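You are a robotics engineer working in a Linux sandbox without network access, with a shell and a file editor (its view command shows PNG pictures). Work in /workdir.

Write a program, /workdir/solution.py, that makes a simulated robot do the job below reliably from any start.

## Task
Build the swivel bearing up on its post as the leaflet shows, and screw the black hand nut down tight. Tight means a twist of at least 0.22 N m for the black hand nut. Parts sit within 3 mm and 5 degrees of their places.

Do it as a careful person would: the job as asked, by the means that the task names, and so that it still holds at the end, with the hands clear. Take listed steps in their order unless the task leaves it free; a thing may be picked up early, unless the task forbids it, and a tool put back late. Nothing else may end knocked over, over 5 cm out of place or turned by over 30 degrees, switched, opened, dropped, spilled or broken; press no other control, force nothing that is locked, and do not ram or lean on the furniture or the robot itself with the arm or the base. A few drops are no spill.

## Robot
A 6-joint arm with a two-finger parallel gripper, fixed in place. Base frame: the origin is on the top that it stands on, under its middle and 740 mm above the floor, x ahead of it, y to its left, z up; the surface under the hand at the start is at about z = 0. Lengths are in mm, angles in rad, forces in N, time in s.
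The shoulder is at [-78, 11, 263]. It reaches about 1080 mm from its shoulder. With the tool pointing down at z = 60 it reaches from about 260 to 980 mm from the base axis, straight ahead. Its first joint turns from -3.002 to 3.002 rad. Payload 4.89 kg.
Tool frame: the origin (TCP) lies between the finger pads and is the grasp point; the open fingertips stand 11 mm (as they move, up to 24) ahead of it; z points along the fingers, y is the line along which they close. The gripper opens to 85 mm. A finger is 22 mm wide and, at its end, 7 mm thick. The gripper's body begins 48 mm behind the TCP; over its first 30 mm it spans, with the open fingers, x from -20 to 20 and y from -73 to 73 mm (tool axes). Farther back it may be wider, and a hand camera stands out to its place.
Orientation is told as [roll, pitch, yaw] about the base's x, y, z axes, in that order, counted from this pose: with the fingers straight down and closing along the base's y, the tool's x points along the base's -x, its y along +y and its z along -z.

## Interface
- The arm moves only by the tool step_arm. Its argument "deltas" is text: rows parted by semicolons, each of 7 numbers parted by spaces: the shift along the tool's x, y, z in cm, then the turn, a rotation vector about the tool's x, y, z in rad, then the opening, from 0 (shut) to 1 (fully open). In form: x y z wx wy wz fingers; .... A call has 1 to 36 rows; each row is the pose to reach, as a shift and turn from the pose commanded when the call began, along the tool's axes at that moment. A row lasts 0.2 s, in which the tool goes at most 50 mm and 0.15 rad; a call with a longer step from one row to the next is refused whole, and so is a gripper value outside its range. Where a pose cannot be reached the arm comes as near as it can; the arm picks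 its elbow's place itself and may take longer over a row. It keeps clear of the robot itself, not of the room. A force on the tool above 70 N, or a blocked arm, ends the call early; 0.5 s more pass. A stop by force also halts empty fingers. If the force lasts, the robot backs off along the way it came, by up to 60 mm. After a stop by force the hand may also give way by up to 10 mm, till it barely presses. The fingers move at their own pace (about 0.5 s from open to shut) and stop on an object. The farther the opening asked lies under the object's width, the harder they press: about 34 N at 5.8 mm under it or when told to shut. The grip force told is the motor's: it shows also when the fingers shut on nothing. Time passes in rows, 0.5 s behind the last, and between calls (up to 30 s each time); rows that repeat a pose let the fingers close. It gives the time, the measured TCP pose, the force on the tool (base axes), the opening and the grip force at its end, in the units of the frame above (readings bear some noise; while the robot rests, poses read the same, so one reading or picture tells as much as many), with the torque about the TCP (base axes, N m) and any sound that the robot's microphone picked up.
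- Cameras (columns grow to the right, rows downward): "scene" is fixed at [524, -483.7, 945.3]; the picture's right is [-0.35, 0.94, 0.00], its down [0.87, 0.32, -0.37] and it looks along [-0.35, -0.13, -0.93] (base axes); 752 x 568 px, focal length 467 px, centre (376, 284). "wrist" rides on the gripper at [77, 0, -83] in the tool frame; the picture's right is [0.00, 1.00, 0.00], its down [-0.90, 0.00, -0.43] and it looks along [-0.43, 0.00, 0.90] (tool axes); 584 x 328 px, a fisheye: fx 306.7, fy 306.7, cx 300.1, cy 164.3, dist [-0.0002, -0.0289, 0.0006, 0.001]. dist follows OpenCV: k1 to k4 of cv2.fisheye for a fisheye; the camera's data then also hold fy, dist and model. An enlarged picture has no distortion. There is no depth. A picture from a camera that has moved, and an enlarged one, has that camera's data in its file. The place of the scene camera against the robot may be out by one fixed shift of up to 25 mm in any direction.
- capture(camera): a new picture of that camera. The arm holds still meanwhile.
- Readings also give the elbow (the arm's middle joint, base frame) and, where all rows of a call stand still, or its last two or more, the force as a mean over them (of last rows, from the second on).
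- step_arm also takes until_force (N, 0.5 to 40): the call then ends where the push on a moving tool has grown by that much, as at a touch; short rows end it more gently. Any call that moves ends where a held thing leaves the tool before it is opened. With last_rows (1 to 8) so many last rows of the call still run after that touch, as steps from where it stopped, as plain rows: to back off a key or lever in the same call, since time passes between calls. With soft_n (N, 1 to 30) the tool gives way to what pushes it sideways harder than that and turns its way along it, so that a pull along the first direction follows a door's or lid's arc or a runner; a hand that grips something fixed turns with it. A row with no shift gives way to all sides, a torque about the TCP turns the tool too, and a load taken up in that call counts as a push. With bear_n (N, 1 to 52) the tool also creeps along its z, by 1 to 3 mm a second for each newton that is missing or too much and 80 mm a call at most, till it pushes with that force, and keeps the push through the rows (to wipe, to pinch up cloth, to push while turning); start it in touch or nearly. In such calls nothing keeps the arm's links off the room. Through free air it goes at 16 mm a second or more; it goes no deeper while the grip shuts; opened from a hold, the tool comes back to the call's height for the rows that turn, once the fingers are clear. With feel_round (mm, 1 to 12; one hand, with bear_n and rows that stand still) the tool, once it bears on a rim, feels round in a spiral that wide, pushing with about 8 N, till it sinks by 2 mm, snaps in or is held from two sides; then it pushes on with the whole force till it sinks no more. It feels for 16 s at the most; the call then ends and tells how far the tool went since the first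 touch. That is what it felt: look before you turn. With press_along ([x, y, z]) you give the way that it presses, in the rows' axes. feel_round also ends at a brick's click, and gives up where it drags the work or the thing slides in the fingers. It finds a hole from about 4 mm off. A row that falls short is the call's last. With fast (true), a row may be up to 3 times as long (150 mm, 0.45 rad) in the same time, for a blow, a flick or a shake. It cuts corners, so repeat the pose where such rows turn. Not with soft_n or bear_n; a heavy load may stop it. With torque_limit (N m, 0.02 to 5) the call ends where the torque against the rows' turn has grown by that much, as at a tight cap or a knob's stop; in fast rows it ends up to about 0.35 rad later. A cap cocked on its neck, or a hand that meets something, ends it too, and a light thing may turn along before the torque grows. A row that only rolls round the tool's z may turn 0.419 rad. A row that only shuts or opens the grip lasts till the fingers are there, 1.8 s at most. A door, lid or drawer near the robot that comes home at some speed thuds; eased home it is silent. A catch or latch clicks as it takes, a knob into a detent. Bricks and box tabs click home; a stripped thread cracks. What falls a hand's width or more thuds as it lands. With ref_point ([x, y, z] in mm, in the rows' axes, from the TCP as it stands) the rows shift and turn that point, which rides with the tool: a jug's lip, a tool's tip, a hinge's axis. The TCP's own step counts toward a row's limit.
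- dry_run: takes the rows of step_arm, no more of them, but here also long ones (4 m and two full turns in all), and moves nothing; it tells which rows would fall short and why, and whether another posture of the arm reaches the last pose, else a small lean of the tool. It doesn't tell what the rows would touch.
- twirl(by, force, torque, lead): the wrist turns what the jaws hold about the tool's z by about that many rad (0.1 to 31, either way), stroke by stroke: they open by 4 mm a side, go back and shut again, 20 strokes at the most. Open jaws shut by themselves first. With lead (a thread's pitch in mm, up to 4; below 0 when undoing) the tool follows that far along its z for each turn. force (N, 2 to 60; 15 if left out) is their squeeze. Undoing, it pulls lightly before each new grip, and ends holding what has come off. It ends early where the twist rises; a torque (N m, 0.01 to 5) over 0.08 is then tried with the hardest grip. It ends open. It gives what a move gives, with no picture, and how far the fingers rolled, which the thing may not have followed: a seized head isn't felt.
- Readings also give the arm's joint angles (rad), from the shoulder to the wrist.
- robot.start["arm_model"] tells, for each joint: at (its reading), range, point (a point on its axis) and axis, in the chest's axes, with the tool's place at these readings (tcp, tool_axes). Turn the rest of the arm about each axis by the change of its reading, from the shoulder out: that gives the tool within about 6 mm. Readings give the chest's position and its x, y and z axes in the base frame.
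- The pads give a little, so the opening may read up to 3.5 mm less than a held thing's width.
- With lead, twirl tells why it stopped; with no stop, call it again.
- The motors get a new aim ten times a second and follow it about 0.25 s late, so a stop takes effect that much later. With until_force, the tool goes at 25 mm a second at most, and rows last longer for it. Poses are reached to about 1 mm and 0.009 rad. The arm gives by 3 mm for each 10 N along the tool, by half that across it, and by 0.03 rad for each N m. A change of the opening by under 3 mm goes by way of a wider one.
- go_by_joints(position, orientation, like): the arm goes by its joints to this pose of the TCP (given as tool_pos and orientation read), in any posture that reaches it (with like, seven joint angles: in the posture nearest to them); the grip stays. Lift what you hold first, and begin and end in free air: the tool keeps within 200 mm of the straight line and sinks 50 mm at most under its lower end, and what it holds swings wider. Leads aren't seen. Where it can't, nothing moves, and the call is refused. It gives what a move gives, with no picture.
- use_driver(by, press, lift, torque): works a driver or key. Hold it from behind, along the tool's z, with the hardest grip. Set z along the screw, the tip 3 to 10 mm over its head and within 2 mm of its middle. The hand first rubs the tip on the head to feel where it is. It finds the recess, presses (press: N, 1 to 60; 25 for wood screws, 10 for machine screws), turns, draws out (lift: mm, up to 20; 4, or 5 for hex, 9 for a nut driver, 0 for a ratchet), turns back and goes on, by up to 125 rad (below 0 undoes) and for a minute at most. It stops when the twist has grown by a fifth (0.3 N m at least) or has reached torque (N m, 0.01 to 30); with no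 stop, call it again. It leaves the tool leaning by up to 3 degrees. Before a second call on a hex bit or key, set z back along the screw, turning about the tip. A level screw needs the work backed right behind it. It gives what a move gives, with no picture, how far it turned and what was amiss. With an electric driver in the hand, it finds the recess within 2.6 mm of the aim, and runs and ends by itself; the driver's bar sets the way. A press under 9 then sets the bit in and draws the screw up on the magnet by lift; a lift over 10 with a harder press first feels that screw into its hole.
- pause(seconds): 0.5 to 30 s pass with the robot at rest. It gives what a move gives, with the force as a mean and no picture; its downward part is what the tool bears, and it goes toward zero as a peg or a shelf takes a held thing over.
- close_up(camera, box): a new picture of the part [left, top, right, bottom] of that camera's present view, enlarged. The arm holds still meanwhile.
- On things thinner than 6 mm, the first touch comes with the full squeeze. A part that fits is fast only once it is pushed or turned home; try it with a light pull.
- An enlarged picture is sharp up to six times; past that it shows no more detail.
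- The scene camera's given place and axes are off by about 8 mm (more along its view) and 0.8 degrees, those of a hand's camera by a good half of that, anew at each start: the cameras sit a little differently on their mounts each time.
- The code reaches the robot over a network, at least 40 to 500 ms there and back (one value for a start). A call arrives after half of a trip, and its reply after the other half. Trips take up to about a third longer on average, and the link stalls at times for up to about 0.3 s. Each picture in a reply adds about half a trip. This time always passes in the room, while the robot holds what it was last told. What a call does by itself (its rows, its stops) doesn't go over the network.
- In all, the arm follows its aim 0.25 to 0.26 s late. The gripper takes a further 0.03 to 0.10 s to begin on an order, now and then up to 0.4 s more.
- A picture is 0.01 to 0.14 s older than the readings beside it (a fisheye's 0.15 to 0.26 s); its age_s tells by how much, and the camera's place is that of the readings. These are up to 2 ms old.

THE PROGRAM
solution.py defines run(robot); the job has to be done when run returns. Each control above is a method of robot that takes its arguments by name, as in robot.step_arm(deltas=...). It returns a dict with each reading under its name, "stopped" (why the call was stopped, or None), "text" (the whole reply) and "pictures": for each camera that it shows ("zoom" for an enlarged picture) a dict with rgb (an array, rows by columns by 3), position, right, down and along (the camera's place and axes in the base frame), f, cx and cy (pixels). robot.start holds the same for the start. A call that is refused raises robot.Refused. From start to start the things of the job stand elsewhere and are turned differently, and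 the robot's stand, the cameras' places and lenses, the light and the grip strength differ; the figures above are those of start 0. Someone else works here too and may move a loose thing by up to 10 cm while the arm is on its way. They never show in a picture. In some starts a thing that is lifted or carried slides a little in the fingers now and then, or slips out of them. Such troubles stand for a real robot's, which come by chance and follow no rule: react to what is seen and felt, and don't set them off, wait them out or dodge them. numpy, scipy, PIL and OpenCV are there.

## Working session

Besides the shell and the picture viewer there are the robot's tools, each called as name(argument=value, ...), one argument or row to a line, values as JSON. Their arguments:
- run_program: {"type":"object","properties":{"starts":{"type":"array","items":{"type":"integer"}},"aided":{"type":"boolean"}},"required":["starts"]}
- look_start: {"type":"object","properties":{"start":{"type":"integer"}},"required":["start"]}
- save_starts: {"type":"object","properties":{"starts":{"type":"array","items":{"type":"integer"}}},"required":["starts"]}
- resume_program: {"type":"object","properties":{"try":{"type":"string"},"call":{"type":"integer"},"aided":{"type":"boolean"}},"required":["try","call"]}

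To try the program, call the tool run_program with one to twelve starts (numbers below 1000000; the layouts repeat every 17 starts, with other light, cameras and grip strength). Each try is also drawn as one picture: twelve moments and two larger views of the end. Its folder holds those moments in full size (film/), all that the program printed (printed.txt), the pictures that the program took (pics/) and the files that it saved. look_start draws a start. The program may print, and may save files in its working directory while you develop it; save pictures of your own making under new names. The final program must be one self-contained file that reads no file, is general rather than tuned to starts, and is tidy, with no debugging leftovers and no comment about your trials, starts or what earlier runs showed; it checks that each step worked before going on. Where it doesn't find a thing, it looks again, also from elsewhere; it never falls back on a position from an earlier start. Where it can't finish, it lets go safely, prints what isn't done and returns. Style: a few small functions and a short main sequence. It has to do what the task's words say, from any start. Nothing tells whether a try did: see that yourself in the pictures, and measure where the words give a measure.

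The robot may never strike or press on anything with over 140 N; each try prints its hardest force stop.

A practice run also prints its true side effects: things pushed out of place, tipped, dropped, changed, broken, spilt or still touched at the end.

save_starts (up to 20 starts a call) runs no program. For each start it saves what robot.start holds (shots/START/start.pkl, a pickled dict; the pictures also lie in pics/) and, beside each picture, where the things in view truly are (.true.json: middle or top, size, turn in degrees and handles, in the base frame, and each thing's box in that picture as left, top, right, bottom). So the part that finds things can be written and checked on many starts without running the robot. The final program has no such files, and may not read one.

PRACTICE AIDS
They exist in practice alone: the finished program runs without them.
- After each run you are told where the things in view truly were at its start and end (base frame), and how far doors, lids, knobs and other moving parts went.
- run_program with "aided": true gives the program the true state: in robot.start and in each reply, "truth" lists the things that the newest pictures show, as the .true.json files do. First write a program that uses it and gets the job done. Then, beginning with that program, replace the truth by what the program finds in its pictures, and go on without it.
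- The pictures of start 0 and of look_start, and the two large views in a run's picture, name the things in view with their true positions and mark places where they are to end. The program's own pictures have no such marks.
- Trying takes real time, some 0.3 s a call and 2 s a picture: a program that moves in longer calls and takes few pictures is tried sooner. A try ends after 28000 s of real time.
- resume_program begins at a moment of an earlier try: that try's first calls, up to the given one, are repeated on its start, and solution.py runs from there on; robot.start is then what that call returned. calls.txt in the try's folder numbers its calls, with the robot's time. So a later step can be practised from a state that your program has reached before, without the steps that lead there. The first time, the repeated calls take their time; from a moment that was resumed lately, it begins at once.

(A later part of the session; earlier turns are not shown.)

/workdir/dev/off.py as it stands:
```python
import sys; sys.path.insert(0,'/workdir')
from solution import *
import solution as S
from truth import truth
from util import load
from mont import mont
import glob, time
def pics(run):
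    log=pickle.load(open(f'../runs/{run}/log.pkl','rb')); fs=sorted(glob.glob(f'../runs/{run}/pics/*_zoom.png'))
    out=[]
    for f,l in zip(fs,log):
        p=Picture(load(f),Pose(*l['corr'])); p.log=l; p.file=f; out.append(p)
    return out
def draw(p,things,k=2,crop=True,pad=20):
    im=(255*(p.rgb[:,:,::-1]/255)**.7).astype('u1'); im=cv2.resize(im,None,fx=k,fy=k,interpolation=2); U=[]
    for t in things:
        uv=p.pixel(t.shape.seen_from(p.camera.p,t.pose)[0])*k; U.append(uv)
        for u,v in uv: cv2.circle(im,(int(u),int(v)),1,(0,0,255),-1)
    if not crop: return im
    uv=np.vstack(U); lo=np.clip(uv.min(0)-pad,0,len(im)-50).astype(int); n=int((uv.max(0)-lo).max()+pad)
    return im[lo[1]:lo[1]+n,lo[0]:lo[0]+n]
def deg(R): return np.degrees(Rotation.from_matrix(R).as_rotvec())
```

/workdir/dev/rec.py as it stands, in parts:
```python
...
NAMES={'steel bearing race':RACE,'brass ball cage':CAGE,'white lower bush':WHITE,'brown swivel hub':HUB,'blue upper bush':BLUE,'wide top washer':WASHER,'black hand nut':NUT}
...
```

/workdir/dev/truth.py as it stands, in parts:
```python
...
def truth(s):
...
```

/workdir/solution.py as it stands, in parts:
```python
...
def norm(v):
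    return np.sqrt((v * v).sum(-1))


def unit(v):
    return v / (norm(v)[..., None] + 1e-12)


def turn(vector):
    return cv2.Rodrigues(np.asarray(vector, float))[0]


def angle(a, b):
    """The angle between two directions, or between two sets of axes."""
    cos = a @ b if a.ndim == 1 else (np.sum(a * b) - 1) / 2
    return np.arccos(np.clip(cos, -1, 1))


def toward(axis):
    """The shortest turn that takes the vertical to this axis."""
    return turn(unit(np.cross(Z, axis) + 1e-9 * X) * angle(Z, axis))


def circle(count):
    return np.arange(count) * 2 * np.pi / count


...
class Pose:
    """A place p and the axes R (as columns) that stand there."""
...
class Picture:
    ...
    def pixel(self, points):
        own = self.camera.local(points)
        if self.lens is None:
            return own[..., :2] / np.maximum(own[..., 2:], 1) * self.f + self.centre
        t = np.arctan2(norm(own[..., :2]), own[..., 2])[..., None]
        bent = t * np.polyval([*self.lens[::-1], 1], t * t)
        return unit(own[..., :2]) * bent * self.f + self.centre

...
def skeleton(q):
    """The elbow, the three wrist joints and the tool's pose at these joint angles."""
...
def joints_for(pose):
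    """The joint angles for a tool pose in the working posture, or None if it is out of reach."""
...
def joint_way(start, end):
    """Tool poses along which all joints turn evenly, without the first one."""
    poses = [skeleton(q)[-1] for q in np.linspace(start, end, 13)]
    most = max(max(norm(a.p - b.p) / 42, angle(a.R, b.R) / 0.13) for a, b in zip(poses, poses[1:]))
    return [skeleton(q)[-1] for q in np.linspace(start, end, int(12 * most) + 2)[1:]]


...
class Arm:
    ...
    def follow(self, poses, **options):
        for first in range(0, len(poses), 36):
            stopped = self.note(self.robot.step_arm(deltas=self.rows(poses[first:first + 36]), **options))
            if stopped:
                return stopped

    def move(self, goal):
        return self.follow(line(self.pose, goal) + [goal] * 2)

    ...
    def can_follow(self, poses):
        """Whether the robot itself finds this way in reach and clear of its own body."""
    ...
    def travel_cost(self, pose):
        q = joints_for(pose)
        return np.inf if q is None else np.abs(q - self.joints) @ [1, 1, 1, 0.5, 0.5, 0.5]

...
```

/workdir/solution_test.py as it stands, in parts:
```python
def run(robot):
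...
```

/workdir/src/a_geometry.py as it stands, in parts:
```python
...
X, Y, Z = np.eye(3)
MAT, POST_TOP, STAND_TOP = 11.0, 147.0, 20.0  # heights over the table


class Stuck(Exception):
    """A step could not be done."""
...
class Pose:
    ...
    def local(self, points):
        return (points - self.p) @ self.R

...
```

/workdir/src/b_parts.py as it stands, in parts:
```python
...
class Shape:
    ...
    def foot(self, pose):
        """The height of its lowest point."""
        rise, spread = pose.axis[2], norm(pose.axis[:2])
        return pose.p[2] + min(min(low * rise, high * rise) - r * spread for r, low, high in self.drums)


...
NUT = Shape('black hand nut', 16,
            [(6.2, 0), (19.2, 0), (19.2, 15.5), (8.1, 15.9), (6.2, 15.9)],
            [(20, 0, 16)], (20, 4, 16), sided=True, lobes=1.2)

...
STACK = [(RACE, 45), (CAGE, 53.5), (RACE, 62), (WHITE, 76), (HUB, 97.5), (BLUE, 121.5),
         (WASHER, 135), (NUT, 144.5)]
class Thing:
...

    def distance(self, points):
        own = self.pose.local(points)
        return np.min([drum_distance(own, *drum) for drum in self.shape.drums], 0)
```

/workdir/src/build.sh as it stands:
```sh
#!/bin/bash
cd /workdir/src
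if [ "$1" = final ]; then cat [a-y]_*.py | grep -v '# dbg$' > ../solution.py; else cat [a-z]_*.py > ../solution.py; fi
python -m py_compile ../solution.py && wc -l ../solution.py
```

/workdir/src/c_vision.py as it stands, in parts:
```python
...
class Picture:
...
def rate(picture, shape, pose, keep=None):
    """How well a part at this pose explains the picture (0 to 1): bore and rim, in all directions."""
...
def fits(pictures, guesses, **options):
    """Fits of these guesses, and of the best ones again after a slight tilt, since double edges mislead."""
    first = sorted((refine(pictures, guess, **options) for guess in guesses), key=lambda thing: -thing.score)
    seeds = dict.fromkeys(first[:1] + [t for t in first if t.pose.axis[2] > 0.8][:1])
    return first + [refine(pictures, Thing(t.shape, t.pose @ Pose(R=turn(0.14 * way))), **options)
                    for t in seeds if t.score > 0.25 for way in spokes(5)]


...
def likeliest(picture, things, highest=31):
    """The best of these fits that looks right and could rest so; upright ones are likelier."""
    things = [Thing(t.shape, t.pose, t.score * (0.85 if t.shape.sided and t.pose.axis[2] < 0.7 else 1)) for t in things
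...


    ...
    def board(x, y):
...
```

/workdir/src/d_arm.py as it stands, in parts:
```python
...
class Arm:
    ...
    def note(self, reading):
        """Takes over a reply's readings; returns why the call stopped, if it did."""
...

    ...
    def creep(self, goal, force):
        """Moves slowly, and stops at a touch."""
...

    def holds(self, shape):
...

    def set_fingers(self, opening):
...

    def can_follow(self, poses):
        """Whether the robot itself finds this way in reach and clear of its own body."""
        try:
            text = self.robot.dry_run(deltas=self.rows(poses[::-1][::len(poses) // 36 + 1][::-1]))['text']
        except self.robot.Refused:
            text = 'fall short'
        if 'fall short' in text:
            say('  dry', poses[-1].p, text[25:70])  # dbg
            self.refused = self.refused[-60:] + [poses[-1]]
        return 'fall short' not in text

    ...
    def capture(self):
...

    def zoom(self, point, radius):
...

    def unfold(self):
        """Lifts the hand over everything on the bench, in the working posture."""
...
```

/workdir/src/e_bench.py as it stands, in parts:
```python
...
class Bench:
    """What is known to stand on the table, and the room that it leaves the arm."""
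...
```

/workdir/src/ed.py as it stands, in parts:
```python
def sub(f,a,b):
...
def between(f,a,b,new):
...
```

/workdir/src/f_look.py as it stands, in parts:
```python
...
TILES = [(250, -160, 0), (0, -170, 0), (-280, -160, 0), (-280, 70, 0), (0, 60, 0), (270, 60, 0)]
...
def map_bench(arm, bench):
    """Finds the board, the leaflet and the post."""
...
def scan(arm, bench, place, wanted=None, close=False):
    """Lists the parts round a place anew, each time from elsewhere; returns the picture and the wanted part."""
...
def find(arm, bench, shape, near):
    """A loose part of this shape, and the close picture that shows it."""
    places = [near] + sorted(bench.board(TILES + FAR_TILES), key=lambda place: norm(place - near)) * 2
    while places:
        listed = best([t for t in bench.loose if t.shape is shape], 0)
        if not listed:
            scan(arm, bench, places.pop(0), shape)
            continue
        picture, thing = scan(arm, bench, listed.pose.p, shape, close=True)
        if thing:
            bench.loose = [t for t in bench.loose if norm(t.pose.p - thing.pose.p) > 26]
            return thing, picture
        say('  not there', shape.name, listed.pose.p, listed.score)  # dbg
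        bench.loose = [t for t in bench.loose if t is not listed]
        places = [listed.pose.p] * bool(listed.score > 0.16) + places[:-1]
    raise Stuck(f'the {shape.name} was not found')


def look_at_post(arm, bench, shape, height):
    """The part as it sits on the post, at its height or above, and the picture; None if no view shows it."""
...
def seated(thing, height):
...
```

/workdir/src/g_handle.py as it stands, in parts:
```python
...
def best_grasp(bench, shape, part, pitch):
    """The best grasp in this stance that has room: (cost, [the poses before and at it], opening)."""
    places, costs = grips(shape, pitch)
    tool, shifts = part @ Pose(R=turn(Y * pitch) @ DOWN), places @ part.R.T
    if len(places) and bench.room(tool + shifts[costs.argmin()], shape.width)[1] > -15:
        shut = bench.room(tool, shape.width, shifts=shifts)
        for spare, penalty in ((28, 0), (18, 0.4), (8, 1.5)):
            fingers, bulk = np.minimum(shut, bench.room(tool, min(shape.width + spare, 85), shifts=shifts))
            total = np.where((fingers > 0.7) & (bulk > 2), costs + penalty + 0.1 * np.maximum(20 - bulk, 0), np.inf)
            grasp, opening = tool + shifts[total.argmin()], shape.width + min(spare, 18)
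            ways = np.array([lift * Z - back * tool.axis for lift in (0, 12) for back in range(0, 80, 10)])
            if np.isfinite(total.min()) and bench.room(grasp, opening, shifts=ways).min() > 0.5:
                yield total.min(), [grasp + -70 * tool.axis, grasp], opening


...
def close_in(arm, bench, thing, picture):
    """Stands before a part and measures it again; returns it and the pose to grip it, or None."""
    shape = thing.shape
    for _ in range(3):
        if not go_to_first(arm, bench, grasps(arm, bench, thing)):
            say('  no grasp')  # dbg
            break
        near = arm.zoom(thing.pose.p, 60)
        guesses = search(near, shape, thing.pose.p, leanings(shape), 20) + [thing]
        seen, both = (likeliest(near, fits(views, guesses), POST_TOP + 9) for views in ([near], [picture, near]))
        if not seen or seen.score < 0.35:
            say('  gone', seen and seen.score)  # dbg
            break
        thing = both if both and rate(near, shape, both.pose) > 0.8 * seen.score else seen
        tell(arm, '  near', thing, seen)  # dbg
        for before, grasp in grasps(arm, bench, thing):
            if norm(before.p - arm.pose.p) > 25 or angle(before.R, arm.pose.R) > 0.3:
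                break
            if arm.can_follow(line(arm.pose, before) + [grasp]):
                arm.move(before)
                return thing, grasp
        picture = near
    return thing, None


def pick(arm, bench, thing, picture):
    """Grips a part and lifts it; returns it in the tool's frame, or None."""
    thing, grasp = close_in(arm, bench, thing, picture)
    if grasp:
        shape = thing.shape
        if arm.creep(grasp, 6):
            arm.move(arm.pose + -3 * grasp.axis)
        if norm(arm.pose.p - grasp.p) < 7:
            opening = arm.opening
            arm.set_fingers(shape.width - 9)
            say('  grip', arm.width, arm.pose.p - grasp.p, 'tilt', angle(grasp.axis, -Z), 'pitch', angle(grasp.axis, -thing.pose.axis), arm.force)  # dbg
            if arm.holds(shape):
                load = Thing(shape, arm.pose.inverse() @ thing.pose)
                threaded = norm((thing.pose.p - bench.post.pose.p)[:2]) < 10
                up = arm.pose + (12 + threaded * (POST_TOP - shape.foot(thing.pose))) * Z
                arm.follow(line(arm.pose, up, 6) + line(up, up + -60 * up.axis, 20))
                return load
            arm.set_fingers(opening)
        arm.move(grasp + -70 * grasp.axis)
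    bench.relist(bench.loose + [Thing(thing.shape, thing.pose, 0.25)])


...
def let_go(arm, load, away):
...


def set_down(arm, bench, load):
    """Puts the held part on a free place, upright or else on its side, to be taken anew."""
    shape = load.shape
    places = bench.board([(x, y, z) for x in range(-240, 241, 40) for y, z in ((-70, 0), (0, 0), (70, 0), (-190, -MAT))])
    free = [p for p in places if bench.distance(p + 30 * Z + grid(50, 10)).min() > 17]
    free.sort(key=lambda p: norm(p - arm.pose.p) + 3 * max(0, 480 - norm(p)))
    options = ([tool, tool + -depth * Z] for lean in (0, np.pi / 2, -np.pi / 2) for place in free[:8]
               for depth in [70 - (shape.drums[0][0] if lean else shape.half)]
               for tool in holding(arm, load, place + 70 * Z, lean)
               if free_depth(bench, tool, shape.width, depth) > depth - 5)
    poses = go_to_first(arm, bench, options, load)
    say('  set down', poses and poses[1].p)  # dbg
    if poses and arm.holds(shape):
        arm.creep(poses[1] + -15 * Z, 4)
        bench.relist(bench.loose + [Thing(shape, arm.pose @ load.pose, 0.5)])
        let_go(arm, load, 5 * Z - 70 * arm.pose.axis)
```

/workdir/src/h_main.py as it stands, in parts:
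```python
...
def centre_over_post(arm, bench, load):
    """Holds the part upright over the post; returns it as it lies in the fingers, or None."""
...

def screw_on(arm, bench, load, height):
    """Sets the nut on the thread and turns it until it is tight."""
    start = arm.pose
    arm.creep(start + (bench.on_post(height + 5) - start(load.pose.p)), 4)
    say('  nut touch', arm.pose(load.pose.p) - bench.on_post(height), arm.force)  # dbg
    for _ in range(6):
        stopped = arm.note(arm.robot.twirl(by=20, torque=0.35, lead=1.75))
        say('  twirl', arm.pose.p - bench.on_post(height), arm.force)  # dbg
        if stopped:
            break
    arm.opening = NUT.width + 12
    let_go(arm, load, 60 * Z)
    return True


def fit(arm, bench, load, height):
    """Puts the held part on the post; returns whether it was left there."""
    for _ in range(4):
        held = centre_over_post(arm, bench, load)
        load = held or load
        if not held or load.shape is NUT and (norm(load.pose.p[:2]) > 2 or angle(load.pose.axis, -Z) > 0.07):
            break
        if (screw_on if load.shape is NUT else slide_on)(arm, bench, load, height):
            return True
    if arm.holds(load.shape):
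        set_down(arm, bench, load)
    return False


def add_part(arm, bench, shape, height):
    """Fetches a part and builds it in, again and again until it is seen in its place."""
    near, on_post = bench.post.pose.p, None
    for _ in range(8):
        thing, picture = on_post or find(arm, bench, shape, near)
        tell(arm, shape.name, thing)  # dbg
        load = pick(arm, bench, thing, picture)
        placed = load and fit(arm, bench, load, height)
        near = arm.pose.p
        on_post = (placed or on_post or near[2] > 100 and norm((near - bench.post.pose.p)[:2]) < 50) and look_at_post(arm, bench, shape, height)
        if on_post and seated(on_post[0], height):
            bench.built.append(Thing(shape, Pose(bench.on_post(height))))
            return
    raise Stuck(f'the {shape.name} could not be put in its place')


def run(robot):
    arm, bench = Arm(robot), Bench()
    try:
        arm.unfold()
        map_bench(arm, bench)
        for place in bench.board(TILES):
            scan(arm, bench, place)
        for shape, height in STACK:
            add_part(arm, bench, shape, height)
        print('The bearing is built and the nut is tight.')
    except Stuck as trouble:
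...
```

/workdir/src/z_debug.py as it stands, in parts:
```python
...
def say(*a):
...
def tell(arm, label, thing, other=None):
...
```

```bash
cd /workdir; cat solution_test.py | tail -40; ls runs; cat dev/rec.py; ls runs/018_start2; cat runs/018_start2/notes.txt | grep -v dry | cut -c1-160 | tail -32
```

```text
def run(robot):
    arm=Arm(robot); arm.opening=0
    p=arm.pose
    arm.move(p+150*Z); 
    eye=np.array([524,-484,945.]); goal=Pose([560,-230,600.],DOWN)
    arm.move(Pose([560,-200,450.],arm.pose.R))
    for d in ([0.1,-0.8,0.6],[0.7,-0.4,0.6]):
        R=toward(unit(np.array(d)))@toward(arm.pose.axis).T@arm.pose.R
        ax=np.cross(arm.pose.axis,unit(np.array(d))); R=turn(unit(ax)*angle(arm.pose.axis,unit(np.array(d))))@arm.pose.R
        try: arm.note(robot.go_by_joints(position=[560,-330,680],orientation=Rotation.from_matrix(R@DOWN).as_euler('xyz').tolist()))
        except robot.Refused as e: print(e); continue
        sc=Picture(robot.capture(camera='scene')['pictures']['scene']); u=sc.pixel(arm.pose([0,0,20]))
        robot.close_up(camera='scene',box=[int(v) for v in (*(u-65),*(u+65))]); break
002_start0
004_start0
005_start0
006_start0
007_start0
007_start17
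008_start0
009_start0
010_start3
011_start3
013_start0
013_start11
013_start5
014_start0
014_start1
014_start2
014_start4
014_start5
014_start6
014_start7
014_start8
014_start9
015_start10
015_start11
015_start12
015_start13
015_start14
015_start15
015_start16
016_start1
016_start2
017_start1
018_start2
018_start4
018_start5
018_start6
019_start2
from off import *
NAMES={'steel bearing race':RACE,'brass ball cage':CAGE,'white lower bush':WHITE,'brown swivel hub':HUB,'blue upper bush':BLUE,'wide top washer':WASHER,'black hand nut':NUT}
SH=[RACE,CAGE,WHITE,HUB,BLUE,WASHER,NUT]; AB=dict(zip(SH,'RCWHBwN'))
def data(s):
    run=f'014_start{s}' if s<10 else f'015_start{s}'
    b=pickle.load(open(f'../runs/{run}/bench.pkl','rb')); B=Bench(); B.board=Pose(*b['board']); B.post=Thing(POST,Pose(b['post']))
    P=pics(run)
    w=Picture(load(sorted(glob.glob(f'../runs/{run}/pics/*wrist.png'))[1]),Pose(*P[-1].log['corr']))
    B.leaflet=find_leaflet(w,B.board)
    P=[p for p in P if p.log['radius']==190]
    T=[(NAMES[t['name']],np.array(t['centre']),t['tilt']) for t in truth(s).values() if t['name'] in NAMES]
    return B,P,T
STARTS=[s for s in range(17) if s!=3]
bench.pkl
calls.txt
film
film.png
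log.pkl
notes.txt
pics
printed.txt
solution.py
29   near 0.67 [652.2 11.4 28.1] lean 1 err [0.16 -0.56 0.14] true lean 0 vs 0.72 [-0.1 0.5 1.3] 0.3
29   grip 44.00 [-0.36 0.46 -0.25] tilt 0.00 pitch 0.01 [-0.30 0.20 0.50]
30   hand 0.69 [472.5 -111.9 195.0] lean 1 err [0.47 -0.88 -0.02] true lean 1 vs 1.00 [-0.34 -0.53 0.17] 0.4
30   stop stopped in row 23: the force on the tool changed by as much as was ask [470.3 -111.1 119.4] [-0.40 0.20 0.00] 44.00
30   slid [0.25 0.14 0.87] [0.20 1.00 0.30]
31   on post 0.68 [0.36 0.01 -0.98] 1.51
32 blue upper bush 0.70 [545.3 -201.5 21.9] lean 0 err [0.3 -1.5 -1.1] true lean 0
33   near 0.75 [545.5 -201.4 22.1] lean 0 err [0.5 -1.4 -0.9] true lean 0 vs 0.87 [0.17 0.15 0.18] 0.3
33   grip 40.90 [-0.24 -0.83 0.18] tilt 0.00 pitch 0.00 [0.50 0.40 0.70]
34   hand 0.72 [471.5 -112.5 177.8] lean 0 err [0.5 -1.5 -1.2] true lean 0 vs 1.00 [-0.77 0.35 0.24] 0.4
34   slid [0.1 0.5 2.0] [0.7 0.3 1.5]
35   on post 0.81 [0.12 0.00 -0.57] 0.11
36 washer 0.75 [690.6 -198.0 17.4] lean 2 err [0.6 -3.0 -4.6] true lean 0
37   near 0.78 [690.5 -196.9 19.4] lean 1 err [0.5 -1.9 -2.6] true lean 0 vs 0.82 [-0.06 -0.02 -0.02] 0.1
37   grip 36.30 [-0.03 -0.33 -0.01] tilt 0.00 pitch 0.01 [-1.6 0.6 -0.1]
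38   hand 0.71 [472.5 -110.2 170.9] lean 3 err [0.5 -1.2 -1.1] true lean 3 vs 1.00 [-1.0 -0.3 -1.7] 2.9
38   slid [0.2 0.4 8.1] [0.6 1.1 0.2]
39   on post 0.78 [0.15 0.00 -0.51] 1.29
40 black hand nut 0.76 [361.3 -10.4 8.3] lean 29 err [-2.7 -4.4 -5.7] true lean 21
41   near 0.70 [364.7 -7.4 13.4] lean 160 err [0.7 -1.4 -0.6] true lean 21 vs 0.75 [0.08 0.39 0.29] 0.6
42   near 0.77 [364.6 -7.3 13.8] lean 21 err [0.6 -1.3 -0.2] true lean 21 vs 0.77 [-0.0 0.3 -2.0] 5.2
43   near 0.75 [364.6 -7.3 13.8] lean 21 err [0.6 -1.3 -0.2] true lean 21 vs 0.72 [-0.34 0.26 0.37] 0.9
43   grip 38.80 [-1.0 -0.7 0.6] tilt 0.37 pitch 0.00 [-0.1 -0.3 1.1]
44   hand 0.71 [471.1 -112.1 174.3] lean 2 err [0.1 -1.1 -0.7] true lean 1 vs 1.00 [0.63 0.95 0.29] 1.8
44   stop stopped in row 5: the force on the tool changed by as much as was aske [469.5 -111.2 171.2] [0.50 0.50 -0.20] 38.80
44   nut touch [0.1 0.1 8.4] [0.50 0.50 -0.20]
44     , 0.0, -0.7] | mean force: [0.07, 0.1, -0.04] | wrist_torque: [0.03, -0.04, -0.02] | width: 57.7 | grasp_force: 0.2 | joint angles: [-0.595, 0.056, 0.0, 
44   twirl [-0.9 1.6 22.2] [-0.60 0.00 -0.70]
44     [0.01, 0.0, 0.02] | width: 57.7 | grasp_force: 0.0 | joint angles: [-0.59, 0.066, 0.0, 2.311, 2.389, 1.559, -0.298] | elbow: [86.9, -8.8, 684.3] | chest 
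44   stop the twist at the wrist rose to the torque asked for [470.5 -110.2 163.2] [-1.00 -0.30 0.30] 57.70
44   twirl [0.1 1.2 19.2] [-1.00 -0.30 0.30]
45   on post 0.74 [0.16 0.31 -0.07] 0.04
```

View /workdir/start0/pics/000_scene.png

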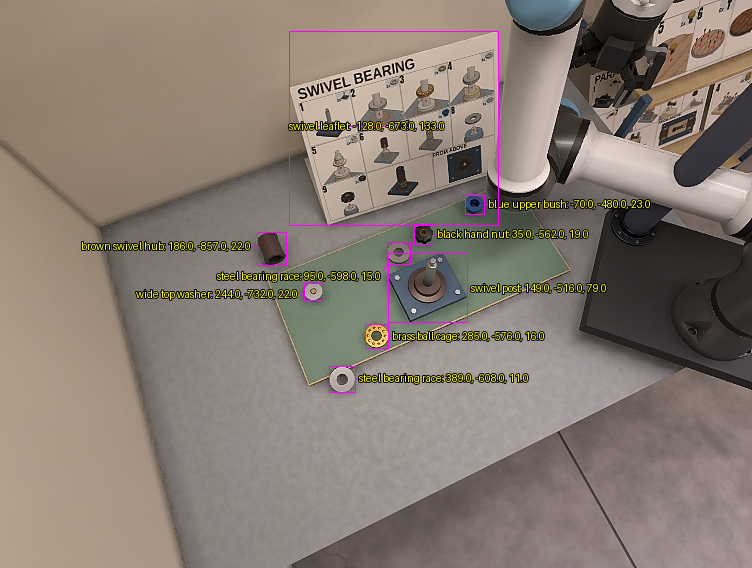

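```bash
cd /workdir; python - <<'E'
s=open('src/d_arm.py').read()
E
cd src && ./build.sh final && cd .. && python - <<'E'
t=open('solution_test.py').read()
t=t[t.rindex('def run(robot):'):]
t=t.replace("    arm=Arm(robot); arm.opening=0","    robot.start['pictures']=robot.capture(camera='wrist')['pictures']\n    arm=Arm(robot); arm.opening=0")
open('solution.py','a').write('\n\n'+t)
E
cd dev; python - <<'E'
from rec import *
for s in range(17):
    T=truth(s)
    print(s,' '.join('%s:%d/%d'%(AB[NAMES[t['name']]],t['tilt'],t['centre'][2]) for t in T.values() if t['name'] in NAMES))
E
```

```text
1111 ../solution.py
0 R:0/15 C:0/16 R:17/11 H:90/22 B:0/23 w:0/22 N:0/19 W:0/21
1 R:20/12 C:0/16 R:0/15 W:0/21 H:0/39 B:0/23 w:0/22 N:0/19
2 R:0/15 C:0/16 R:27/14 W:0/21 H:0/28 B:0/23 w:0/22 N:21/14
3 R:0/15 C:0/16 R:0/4 W:0/21 H:0/39 B:0/12 w:0/22 N:0/19
4 R:18/11 C:0/16 R:26/14 W:19/16 H:90/21 B:0/23 w:0/22 N:0/19
5 R:0/15 C:0/16 R:0/15 W:0/10 H:16/33 B:0/23 w:0/22 N:34/17
6 R:0/15 C:0/16 R:21/12 W:0/10 H:90/21 B:0/23 w:0/22 N:0/19
7 R:0/4 C:28/15 R:0/15 W:0/21 H:0/39 B:0/23 w:0/22 N:0/19
8 R:0/4 C:0/16 R:0/15 W:27/18 H:0/39 B:0/23 w:0/22 N:0/19
9 R:0/15 C:0/16 R:21/13 W:27/18 H:0/39 B:0/23 w:0/22 N:0/19
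10 R:0/4 C:0/5 R:0/15 W:0/21 H:0/39 B:0/23 w:0/22 N:0/19
11 R:0/15 C:0/16 R:0/15 W:0/21 H:0/28 B:0/12 w:0/22 N:33/17
12 R:18/11 C:0/16 R:0/15 W:28/18 H:0/39 B:0/23 w:0/22 N:0/19
13 R:22/13 C:27/15 R:0/4 W:29/19 H:0/28 B:0/23 w:0/22 N:0/19
14 R:0/15 C:0/16 R:0/15 W:26/18 H:0/39 B:0/23 w:0/22 N:0/19
15 R:0/15 C:28/15 R:20/12 W:0/10 H:0/39 B:0/23 w:0/22 N:0/19
16 R:0/15 C:0/5 R:0/15 W:0/21 H:90/22 B:0/23 w:0/22 N:0/19
```

resume_program(
  try="018_start2",
  call=211,
  aided=true,
)

```text
start 2: the program ran to its end; ended at 502 s after 5 calls; force stops 0; side effects: sw nut is still touched; picture: runs/020_start2/film.png
truly, at the start (base frame, mm): steel bearing race middle [429.0, -237.0, 15.0], turned 57.0 degrees; brass ball cage middle [230.0, -246.0, 16.0], turned -82.0 degrees; steel bearing race middle [739.0, -273.0, 14.0], turned 12.0 degrees; white lower bush middle [312.0, -216.0, 21.0], turned 19.0 degrees; brown swivel hub middle [652.0, 12.0, 28.0], turned 72.0 degrees; blue upper bush middle [545.0, -200.0, 23.0], turned -177.0 degrees; wide top washer middle [690.0, -195.0, 22.0], turned 0.0 degrees; black hand nut middle [364.0, -6.0, 14.0], turned -140.0 degrees; swivel leaflet middle [438.0, -423.0, 133.0], turned 179.0 degrees; swivel post middle [470.0, -110.0, 79.0], turned -180.0 degrees; swivel job board middle [470.0, -145.0, 13.0], turned -180.0 degrees
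truly, at the end (base frame, mm): steel bearing race middle [470.0, -110.0, 45.0], turned 77.0 degrees; steel bearing race middle [470.0, -110.0, 62.0], turned 17.0 degrees; brown swivel hub middle [470.0, -110.0, 98.0], turned 48.0 degrees; blue upper bush middle [470.0, -110.0, 122.0], turned 177.0 degrees; wide top washer middle [470.0, -109.0, 136.0], turned 3.0 degrees; black hand nut middle [561.0, -199.0, 431.0], turned -160.0 degrees; swivel post middle [470.0, -110.0, 79.0], turned -180.0 degrees; swivel leaflet middle [438.0, -423.0, 133.0], turned 179.0 degrees
it found no way there; nothing moved
it found no way there; nothing moved
```

```bash
cd /workdir/src && ./build.sh final && cd .. && cat >> solution.py <<'E'


def run(robot):
    robot.start['pictures']=robot.capture(camera='wrist')['pictures']
    arm=Arm(robot); arm.opening=25
    arm.move(arm.pose+250*Z)
    eye=np.array([524,-484,945.])
    opts=[]
    for p in ([620,-250,650.],[700,-300,650],[750,-350,700],[600,-150,600],[700,-200,700],[650,-100,750]):
        p=np.array(p,float); d=unit(eye-p)
        for roll in circle(8):
            for dd in (d, unit(d-0.4*Z), unit(d-0.8*Z)):
                g=Pose(p,toward(dd)@turn(Z*roll)); q=joints_for(g)
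                if q is not None: opts.append((arm.travel_cost(g)+4*angle(dd,d),g,q))
    opts.sort(key=lambda o:o[0]); print(len(opts))
    for c,g,q in opts[:30]:
        way=joint_way(arm.joints,q)
        if min(w.p[2] for w in way)>330 and arm.can_follow(way):
            print(arm.follow(way+[g]*3),arm.pose.p,arm.pose.axis)
            sc=Picture(robot.capture(camera='scene')['pictures']['scene']); u=sc.pixel(arm.pose([0,0,20]))
            robot.close_up(camera='scene',box=[int(v) for v in (*(u-65),*(u+65))]); break
E
```

```text
1111 ../solution.py
```

resume_program(
  try="018_start2",
  call=211,
  aided=false,
)

```text
start 2: the program ran to its end; ended at 500 s after 2 calls; force stops 0; side effects: sw nut is still touched; picture: runs/021_start2/film.png
truly, at the start (base frame, mm): steel bearing race middle [429.0, -237.0, 15.0], turned 57.0 degrees; brass ball cage middle [230.0, -246.0, 16.0], turned -82.0 degrees; steel bearing race middle [739.0, -273.0, 14.0], turned 12.0 degrees; white lower bush middle [312.0, -216.0, 21.0], turned 19.0 degrees; brown swivel hub middle [652.0, 12.0, 28.0], turned 72.0 degrees; blue upper bush middle [545.0, -200.0, 23.0], turned -177.0 degrees; wide top washer middle [690.0, -195.0, 22.0], turned 0.0 degrees; black hand nut middle [364.0, -6.0, 14.0], turned -140.0 degrees; swivel leaflet middle [438.0, -423.0, 133.0], turned 179.0 degrees; swivel post middle [470.0, -110.0, 79.0], turned -180.0 degrees; swivel job board middle [470.0, -145.0, 13.0], turned -180.0 degrees
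truly, at the end (base frame, mm): steel bearing race middle [470.0, -110.0, 45.0], turned 77.0 degrees; steel bearing race middle [470.0, -110.0, 62.0], turned 17.0 degrees; brown swivel hub middle [470.0, -110.0, 98.0], turned 48.0 degrees; blue upper bush middle [470.0, -110.0, 122.0], turned 177.0 degrees; wide top washer middle [470.0, -109.0, 136.0], turned 3.0 degrees; black hand nut middle [470.0, -110.0, 425.0], turned -160.0 degrees; swivel post middle [470.0, -110.0, 79.0], turned -180.0 degrees; swivel job board middle [470.0, -145.0, 13.0], turned -180.0 degrees
0
```

```bash
cd /workdir/src && ./build.sh final && cd .. && cat >> solution.py <<'E'


def run(robot):
    robot.start['pictures']=robot.capture(camera='wrist')['pictures']
    arm=Arm(robot); arm.opening=25
    arm.move(arm.pose+250*Z)
    eye=np.array([524,-484,945.])
    opts=[]; rng=np.random.default_rng(0)
    for k in range(60000):
        q=arm.joints+rng.uniform(-1,1,6)*[0.5,0.7,0.9,2.8,1.2,0]
        g=skeleton(q)[-1]; d=eye-g.p
        if 220<norm(d)<480 and angle(unit(d),np.array([0.35,0.13,0.93]))<0.5 and angle(unit(d),g.axis)<0.9 and q[2]>0.3:
            opts.append((0.3*abs(q-arm.joints).sum()+3*angle(unit(d),g.axis)+norm(d)/300,g,q))
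    opts.sort(key=lambda o:o[0]); print(len(opts))
    for c,g,q in opts[:30]:
        way=joint_way(arm.joints,q)
        if min(w.p[2] for w in way)>300 and arm.can_follow(way):
            print(arm.follow(way+[g]*3),arm.pose.p,arm.pose.axis)
            sc=Picture(robot.capture(camera='scene')['pictures']['scene']); u=np.clip(sc.pixel(arm.pose([0,0,20])),66,500)
            robot.close_up(camera='scene',box=[int(v) for v in (*(u-65),*(u+65))]); break
E
```

```text
1111 ../solution.py
```

resume_program(
  try="018_start2",
  call=211,
  aided=true,
)

```text
start 2: the program ran to its end; ended at 519 s after 6 calls; force stops 0; side effects: sw nut is still touched; picture: runs/022_start2/film.png
truly, at the start (base frame, mm): steel bearing race middle [429.0, -237.0, 15.0], turned 57.0 degrees; brass ball cage middle [230.0, -246.0, 16.0], turned -82.0 degrees; steel bearing race middle [739.0, -273.0, 14.0], turned 12.0 degrees; white lower bush middle [312.0, -216.0, 21.0], turned 19.0 degrees; brown swivel hub middle [652.0, 12.0, 28.0], turned 72.0 degrees; blue upper bush middle [545.0, -200.0, 23.0], turned -177.0 degrees; wide top washer middle [690.0, -195.0, 22.0], turned 0.0 degrees; black hand nut middle [364.0, -6.0, 14.0], turned -140.0 degrees; swivel leaflet middle [438.0, -423.0, 133.0], turned 179.0 degrees; swivel post middle [470.0, -110.0, 79.0], turned -180.0 degrees; swivel job board middle [470.0, -145.0, 13.0], turned -180.0 degrees
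truly, at the end (base frame, mm): steel bearing race middle [470.0, -110.0, 45.0], turned 77.0 degrees; steel bearing race middle [470.0, -110.0, 62.0], turned 17.0 degrees; brown swivel hub middle [470.0, -110.0, 98.0], turned 48.0 degrees; blue upper bush middle [470.0, -110.0, 122.0], turned 177.0 degrees; wide top washer middle [470.0, -109.0, 136.0], turned 3.0 degrees; black hand nut middle [461.0, -437.0, 735.0], turned -132.0 degrees
5
None [ 452.4 -423.2  726.3] [ 0.40154303 -0.76861971  0.49798286]
```

```bash
cd /workdir; ls runs/022_start2/pics | tail -5; python - <<'E'
import glob,cv2
f=sorted(glob.glob('runs/022_start2/pics/*zoom.png'))[-1]
g=sorted(glob.glob('runs/018_start2/pics/*zoom.png'))[-2]
a,b=cv2.imread(f),cv2.imread(g)
import numpy as np
h=480
cv2.imwrite('/tmp/m.png',np.hstack([cv2.resize(x,(int(x.shape[1]*h/x.shape[0]),h)) for x in (a,b)]))
E
```

```text
247_wrist.png
251_scene.json
251_scene.png
252_zoom.json
252_zoom.png
```

View /tmp/m.png

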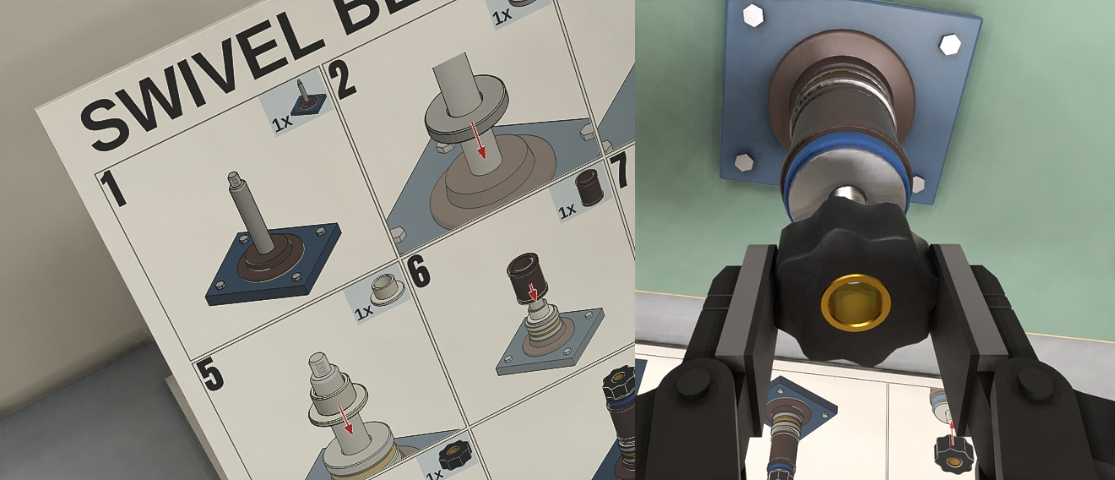

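View /workdir/runs/022_start2/pics/251_scene.png

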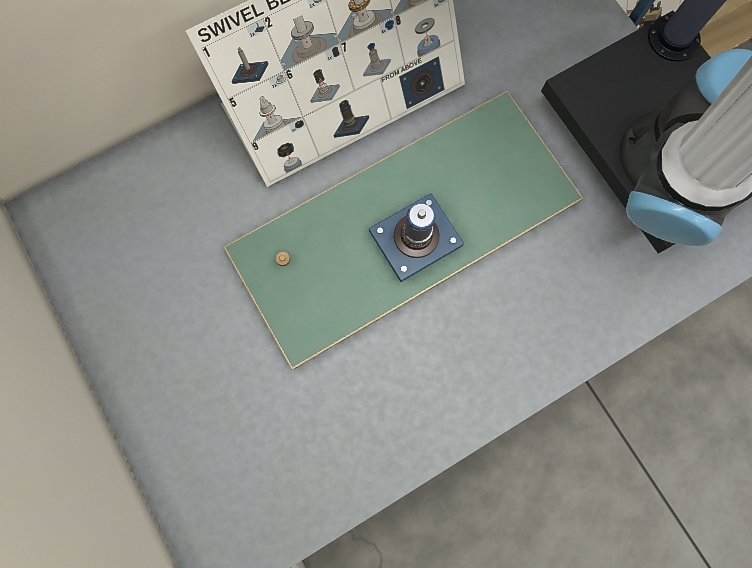

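```bash
cd /workdir && python - <<'E'
s=open('solution.py').read()
s=s.replace("    eye=np.array([524,-484,945.])\n","    cam=Picture(robot.capture(camera='scene')['pictures']['scene']).camera; eye=cam.p\n").replace("np.array([0.35,0.13,0.93])","-cam.axis")
open('solution.py','w').write(s)
E
```

```text
(no output)
```

resume_program(
  try="018_start2",
  call=211,
  aided=true,
)

```text
start 2: the program ran to its end; ended at 520 s after 7 calls; force stops 0; side effects: sw nut is still touched; picture: runs/023_start2/film.png
truly, at the start (base frame, mm): steel bearing race middle [429.0, -237.0, 15.0], turned 57.0 degrees; brass ball cage middle [230.0, -246.0, 16.0], turned -82.0 degrees; steel bearing race middle [739.0, -273.0, 14.0], turned 12.0 degrees; white lower bush middle [312.0, -216.0, 21.0], turned 19.0 degrees; brown swivel hub middle [652.0, 12.0, 28.0], turned 72.0 degrees; blue upper bush middle [545.0, -200.0, 23.0], turned -177.0 degrees; wide top washer middle [690.0, -195.0, 22.0], turned 0.0 degrees; black hand nut middle [364.0, -6.0, 14.0], turned -140.0 degrees; swivel leaflet middle [438.0, -423.0, 133.0], turned 179.0 degrees; swivel post middle [470.0, -110.0, 79.0], turned -180.0 degrees; swivel job board middle [470.0, -145.0, 13.0], turned -180.0 degrees
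truly, at the end (base frame, mm): steel bearing race middle [470.0, -110.0, 45.0], turned 77.0 degrees; steel bearing race middle [470.0, -110.0, 62.0], turned 17.0 degrees; brown swivel hub middle [470.0, -110.0, 98.0], turned 48.0 degrees; blue upper bush middle [470.0, -110.0, 122.0], turned 177.0 degrees; wide top washer middle [470.0, -109.0, 136.0], turned 3.0 degrees; black hand nut middle [539.0, -57.0, 623.0], turned -90.0 degrees
250
None [530.8 -64.3 608.3] [0.3710349  0.37409836 0.84993148]
```

```bash
cd /workdir; python - <<'E'
import glob,cv2
f=sorted(glob.glob('runs/023_start2/pics/*zoom.png'))[-1]
g=sorted(glob.glob('runs/023_start2/pics/*scene.png'))[-1]
a,b=cv2.imread(f),cv2.imread(g)
import numpy as np
h=420
cv2.imwrite('/tmp/m.png',np.hstack([cv2.resize(x,(int(x.shape[1]*h/x.shape[0]),h)) for x in (a,b)]))
E
```

```text
(no output)
```

View /tmp/m.png

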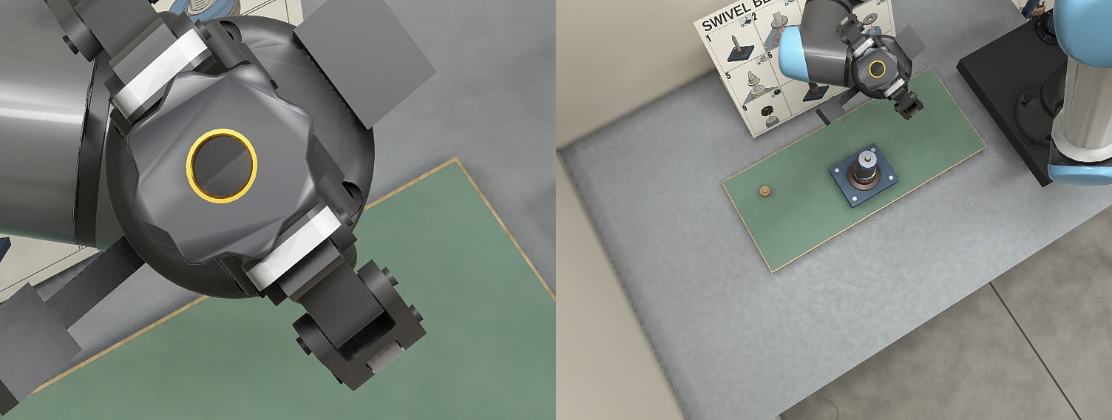

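```bash
cd /workdir/src && python - <<'E'
from ed import *
sub('b_parts.py',"(20, 4, 16), sided=True, lobes=1.2)","(20, 4, 16), lobes=1.2)")
sub('d_arm.py',"""    def can_follow(self, poses):""","""    def twirl(self, by):
        \"\"\"Turns the held nut; returns whether the twist rose to the tightening torque.\"\"\"
        stopped = self.note(self.robot.twirl(by=by, torque=TORQUE, lead=np.sign(by) * LEAD))
        self.opening = self.width
        return 'torque asked for' in (stopped or '')

    def can_follow(self, poses):""")
sub('a_geometry.py',"""# heights over the table
""","""# heights over the table
LEAD, TORQUE = 1.75, 0.35  # the thread's pitch; the twist (N m) to which the nut is tightened
""")
sub('e_bench.py',"""    def distance(self, points):""","""    def laid(self, thing):
        \"\"\"The thing, put exactly on the board or the table if it lies flat there.\"\"\"
        x, y, _ = abs(self.board.local(thing.pose.p))
        gap = thing.shape.foot(Pose(thing.pose.p)) - MAT * (x < 301 and y < 126)
        flat = norm(thing.pose.axis[:2]) < 0.08 and abs(gap) < 4
        return Thing(thing.shape, thing.pose + -gap * flat * Z, thing.score)

    def distance(self, points):""")
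sub('g_handle.py',"""        seen, both = (likeliest(near, fits(views, guesses), POST_TOP + 9) for views in ([near], [picture, near]))
        if not seen or seen.score < 0.35:
            say('  gone', seen and seen.score)  # dbg
            break
        thing = both if both and rate(near, shape, both.pose) > 0.8 * seen.score else seen
""","""        seen = likeliest(near, fits([near], guesses), POST_TOP + 9)
        if not seen or seen.score < 0.35:
            say('  gone', seen and seen.score)  # dbg
            break
        both = likeliest(near, fits([picture, near], guesses + [seen]), POST_TOP + 9)
        thing = bench.laid(both if both and rate(near, shape, both.pose) > 0.8 * seen.score else seen)
""")
sub('f_look.py',"            return thing, picture\n","            return bench.laid(thing), picture\n")
sub('g_handle.py',"(fingers > 0.7) & (bulk > 2)","(fingers > 0.4) & (bulk > 2)")
sub('g_handle.py',"shifts=ways).min() > 0.5:","shifts=ways).min() > 0.4:")
sub('g_handle.py',"""    if poses and arm.holds(shape):
        arm.creep(poses[1] + -15 * Z, 4)
""","""    if arm.holds(shape):
        arm.creep(poses[1] + -15 * Z if poses else arm.pose + -arm.pose.p[2] * Z, 4)
""")
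between('h_main.py',"def screw_on","def fit(",'''def screw_on(arm, bench, load, height):
    """Sets the nut on the thread and turns it until it is tight; takes it off again if it binds."""
    def over_seat():
        return arm.pose(load.pose.p)[2] - height
    start, tight = arm.pose, False
    arm.creep(start + (bench.on_post(height + 5) - start(load.pose.p)), 4)
    say('  nut touch', arm.pose(load.pose.p) - bench.on_post(height), arm.force)  # dbg
    if not arm.holds(NUT):
        return False
    for _ in range(6):
        if not tight and over_seat() > -6:
            tight = arm.twirl(20)
            say('  twirl', over_seat(), arm.force)  # dbg
    if tight and over_seat() < 4:
        let_go(arm, load, 60 * Z)
        return True
    arm.twirl(-31)
    arm.set_fingers(NUT.width - 9)
    if arm.creep(arm.pose + 25 * Z, 8):
        let_go(arm, load, 60 * Z)
        raise Stuck('the nut binds on the thread')
    return False


''')
between('h_main.py',"def fit(","ZZZZ",'') if False else None
s=open('h_main.py').read()
s=s[:s.index('def fit(')]+'''def fit(arm, bench, load, height):
    """Puts the held part on the post; if that fails, sets it down to be taken anew."""
    for _ in range(4):
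        held = centre_over_post(arm, bench, load)
        load = held or load
        askew = norm(load.pose.p[:2]) > 2 or norm(load.pose.axis[:2]) > 0.07
        if not held or load.shape is NUT and askew:
            break
        if (screw_on if load.shape is NUT else slide_on)(arm, bench, load, height):
            return
    if arm.holds(load.shape):
        set_down(arm, bench, load)


def add_part(arm, bench, shape, height):
    """Fetches a part and builds it in, again and again until it is seen in its place."""
    near, on_post = bench.post.pose.p, None
    for _ in range(8):
        thing, picture = on_post or find(arm, bench, shape, near)
        tell(arm, shape.name, thing)  # dbg
        load = pick(arm, bench, thing, picture)
        if load:
            fit(arm, bench, load, height)
        near = arm.pose.p
        if on_post or load and norm((near - bench.post.pose.p)[:2]) < 50:
            on_post = look_at_post(arm, bench, shape, height)
        if on_post and seated(on_post[0], height):
            bench.built.append(Thing(shape, Pose(bench.on_post(height))))
            return
    raise Stuck(f'the {shape.name} could not be put in its place')


def run(robot):
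    arm, bench = Arm(robot), Bench()
    try:
        arm.unfold()
        map_bench(arm, bench)
        for place in bench.board(TILES):
            scan(arm, bench, place)
        for shape, height in STACK:
            add_part(arm, bench, shape, height)
        print('The bearing is built and the nut is tight.')
    except (Stuck, robot.Refused) as trouble:
        print(f'Stopped: {trouble}. Not done:', ', '.join(shape.name for shape, _ in STACK[len(bench.built):]))
        if arm.opening < arm.width - 3:
            arm.creep(arm.pose + -arm.pose.p[2] * Z, 4)
            arm.set_fingers(min(arm.width + 15, 85))
        arm.creep(arm.pose + -70 * arm.pose.axis, 10)


'''
open('h_main.py','w').write(s)
E
./build.sh; cat > /workdir/dev/sumry.sh <<'E'
#!/bin/bash
# usage: sumry.sh 024  -> only unusual lines
for d in /workdir/runs/$1_*; do echo "== $(basename $d): $(tr '\n' ' ' < $d/printed.txt | cut -c1-200) dry $(grep -c dry $d/notes.txt)"; grep -E "gone|no grasp|not there|set down|blocked|SOUND|not seen|on post None|wrist board|^[0-9]+ post|stop " $d/notes.txt | grep -v -E "as much as was|torque asked" | cut -c1-${2:-150} | head -${3:-10}; done
E
chmod +x /workdir/dev/sumry.sh
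```

```text
1203 ../solution.py
```

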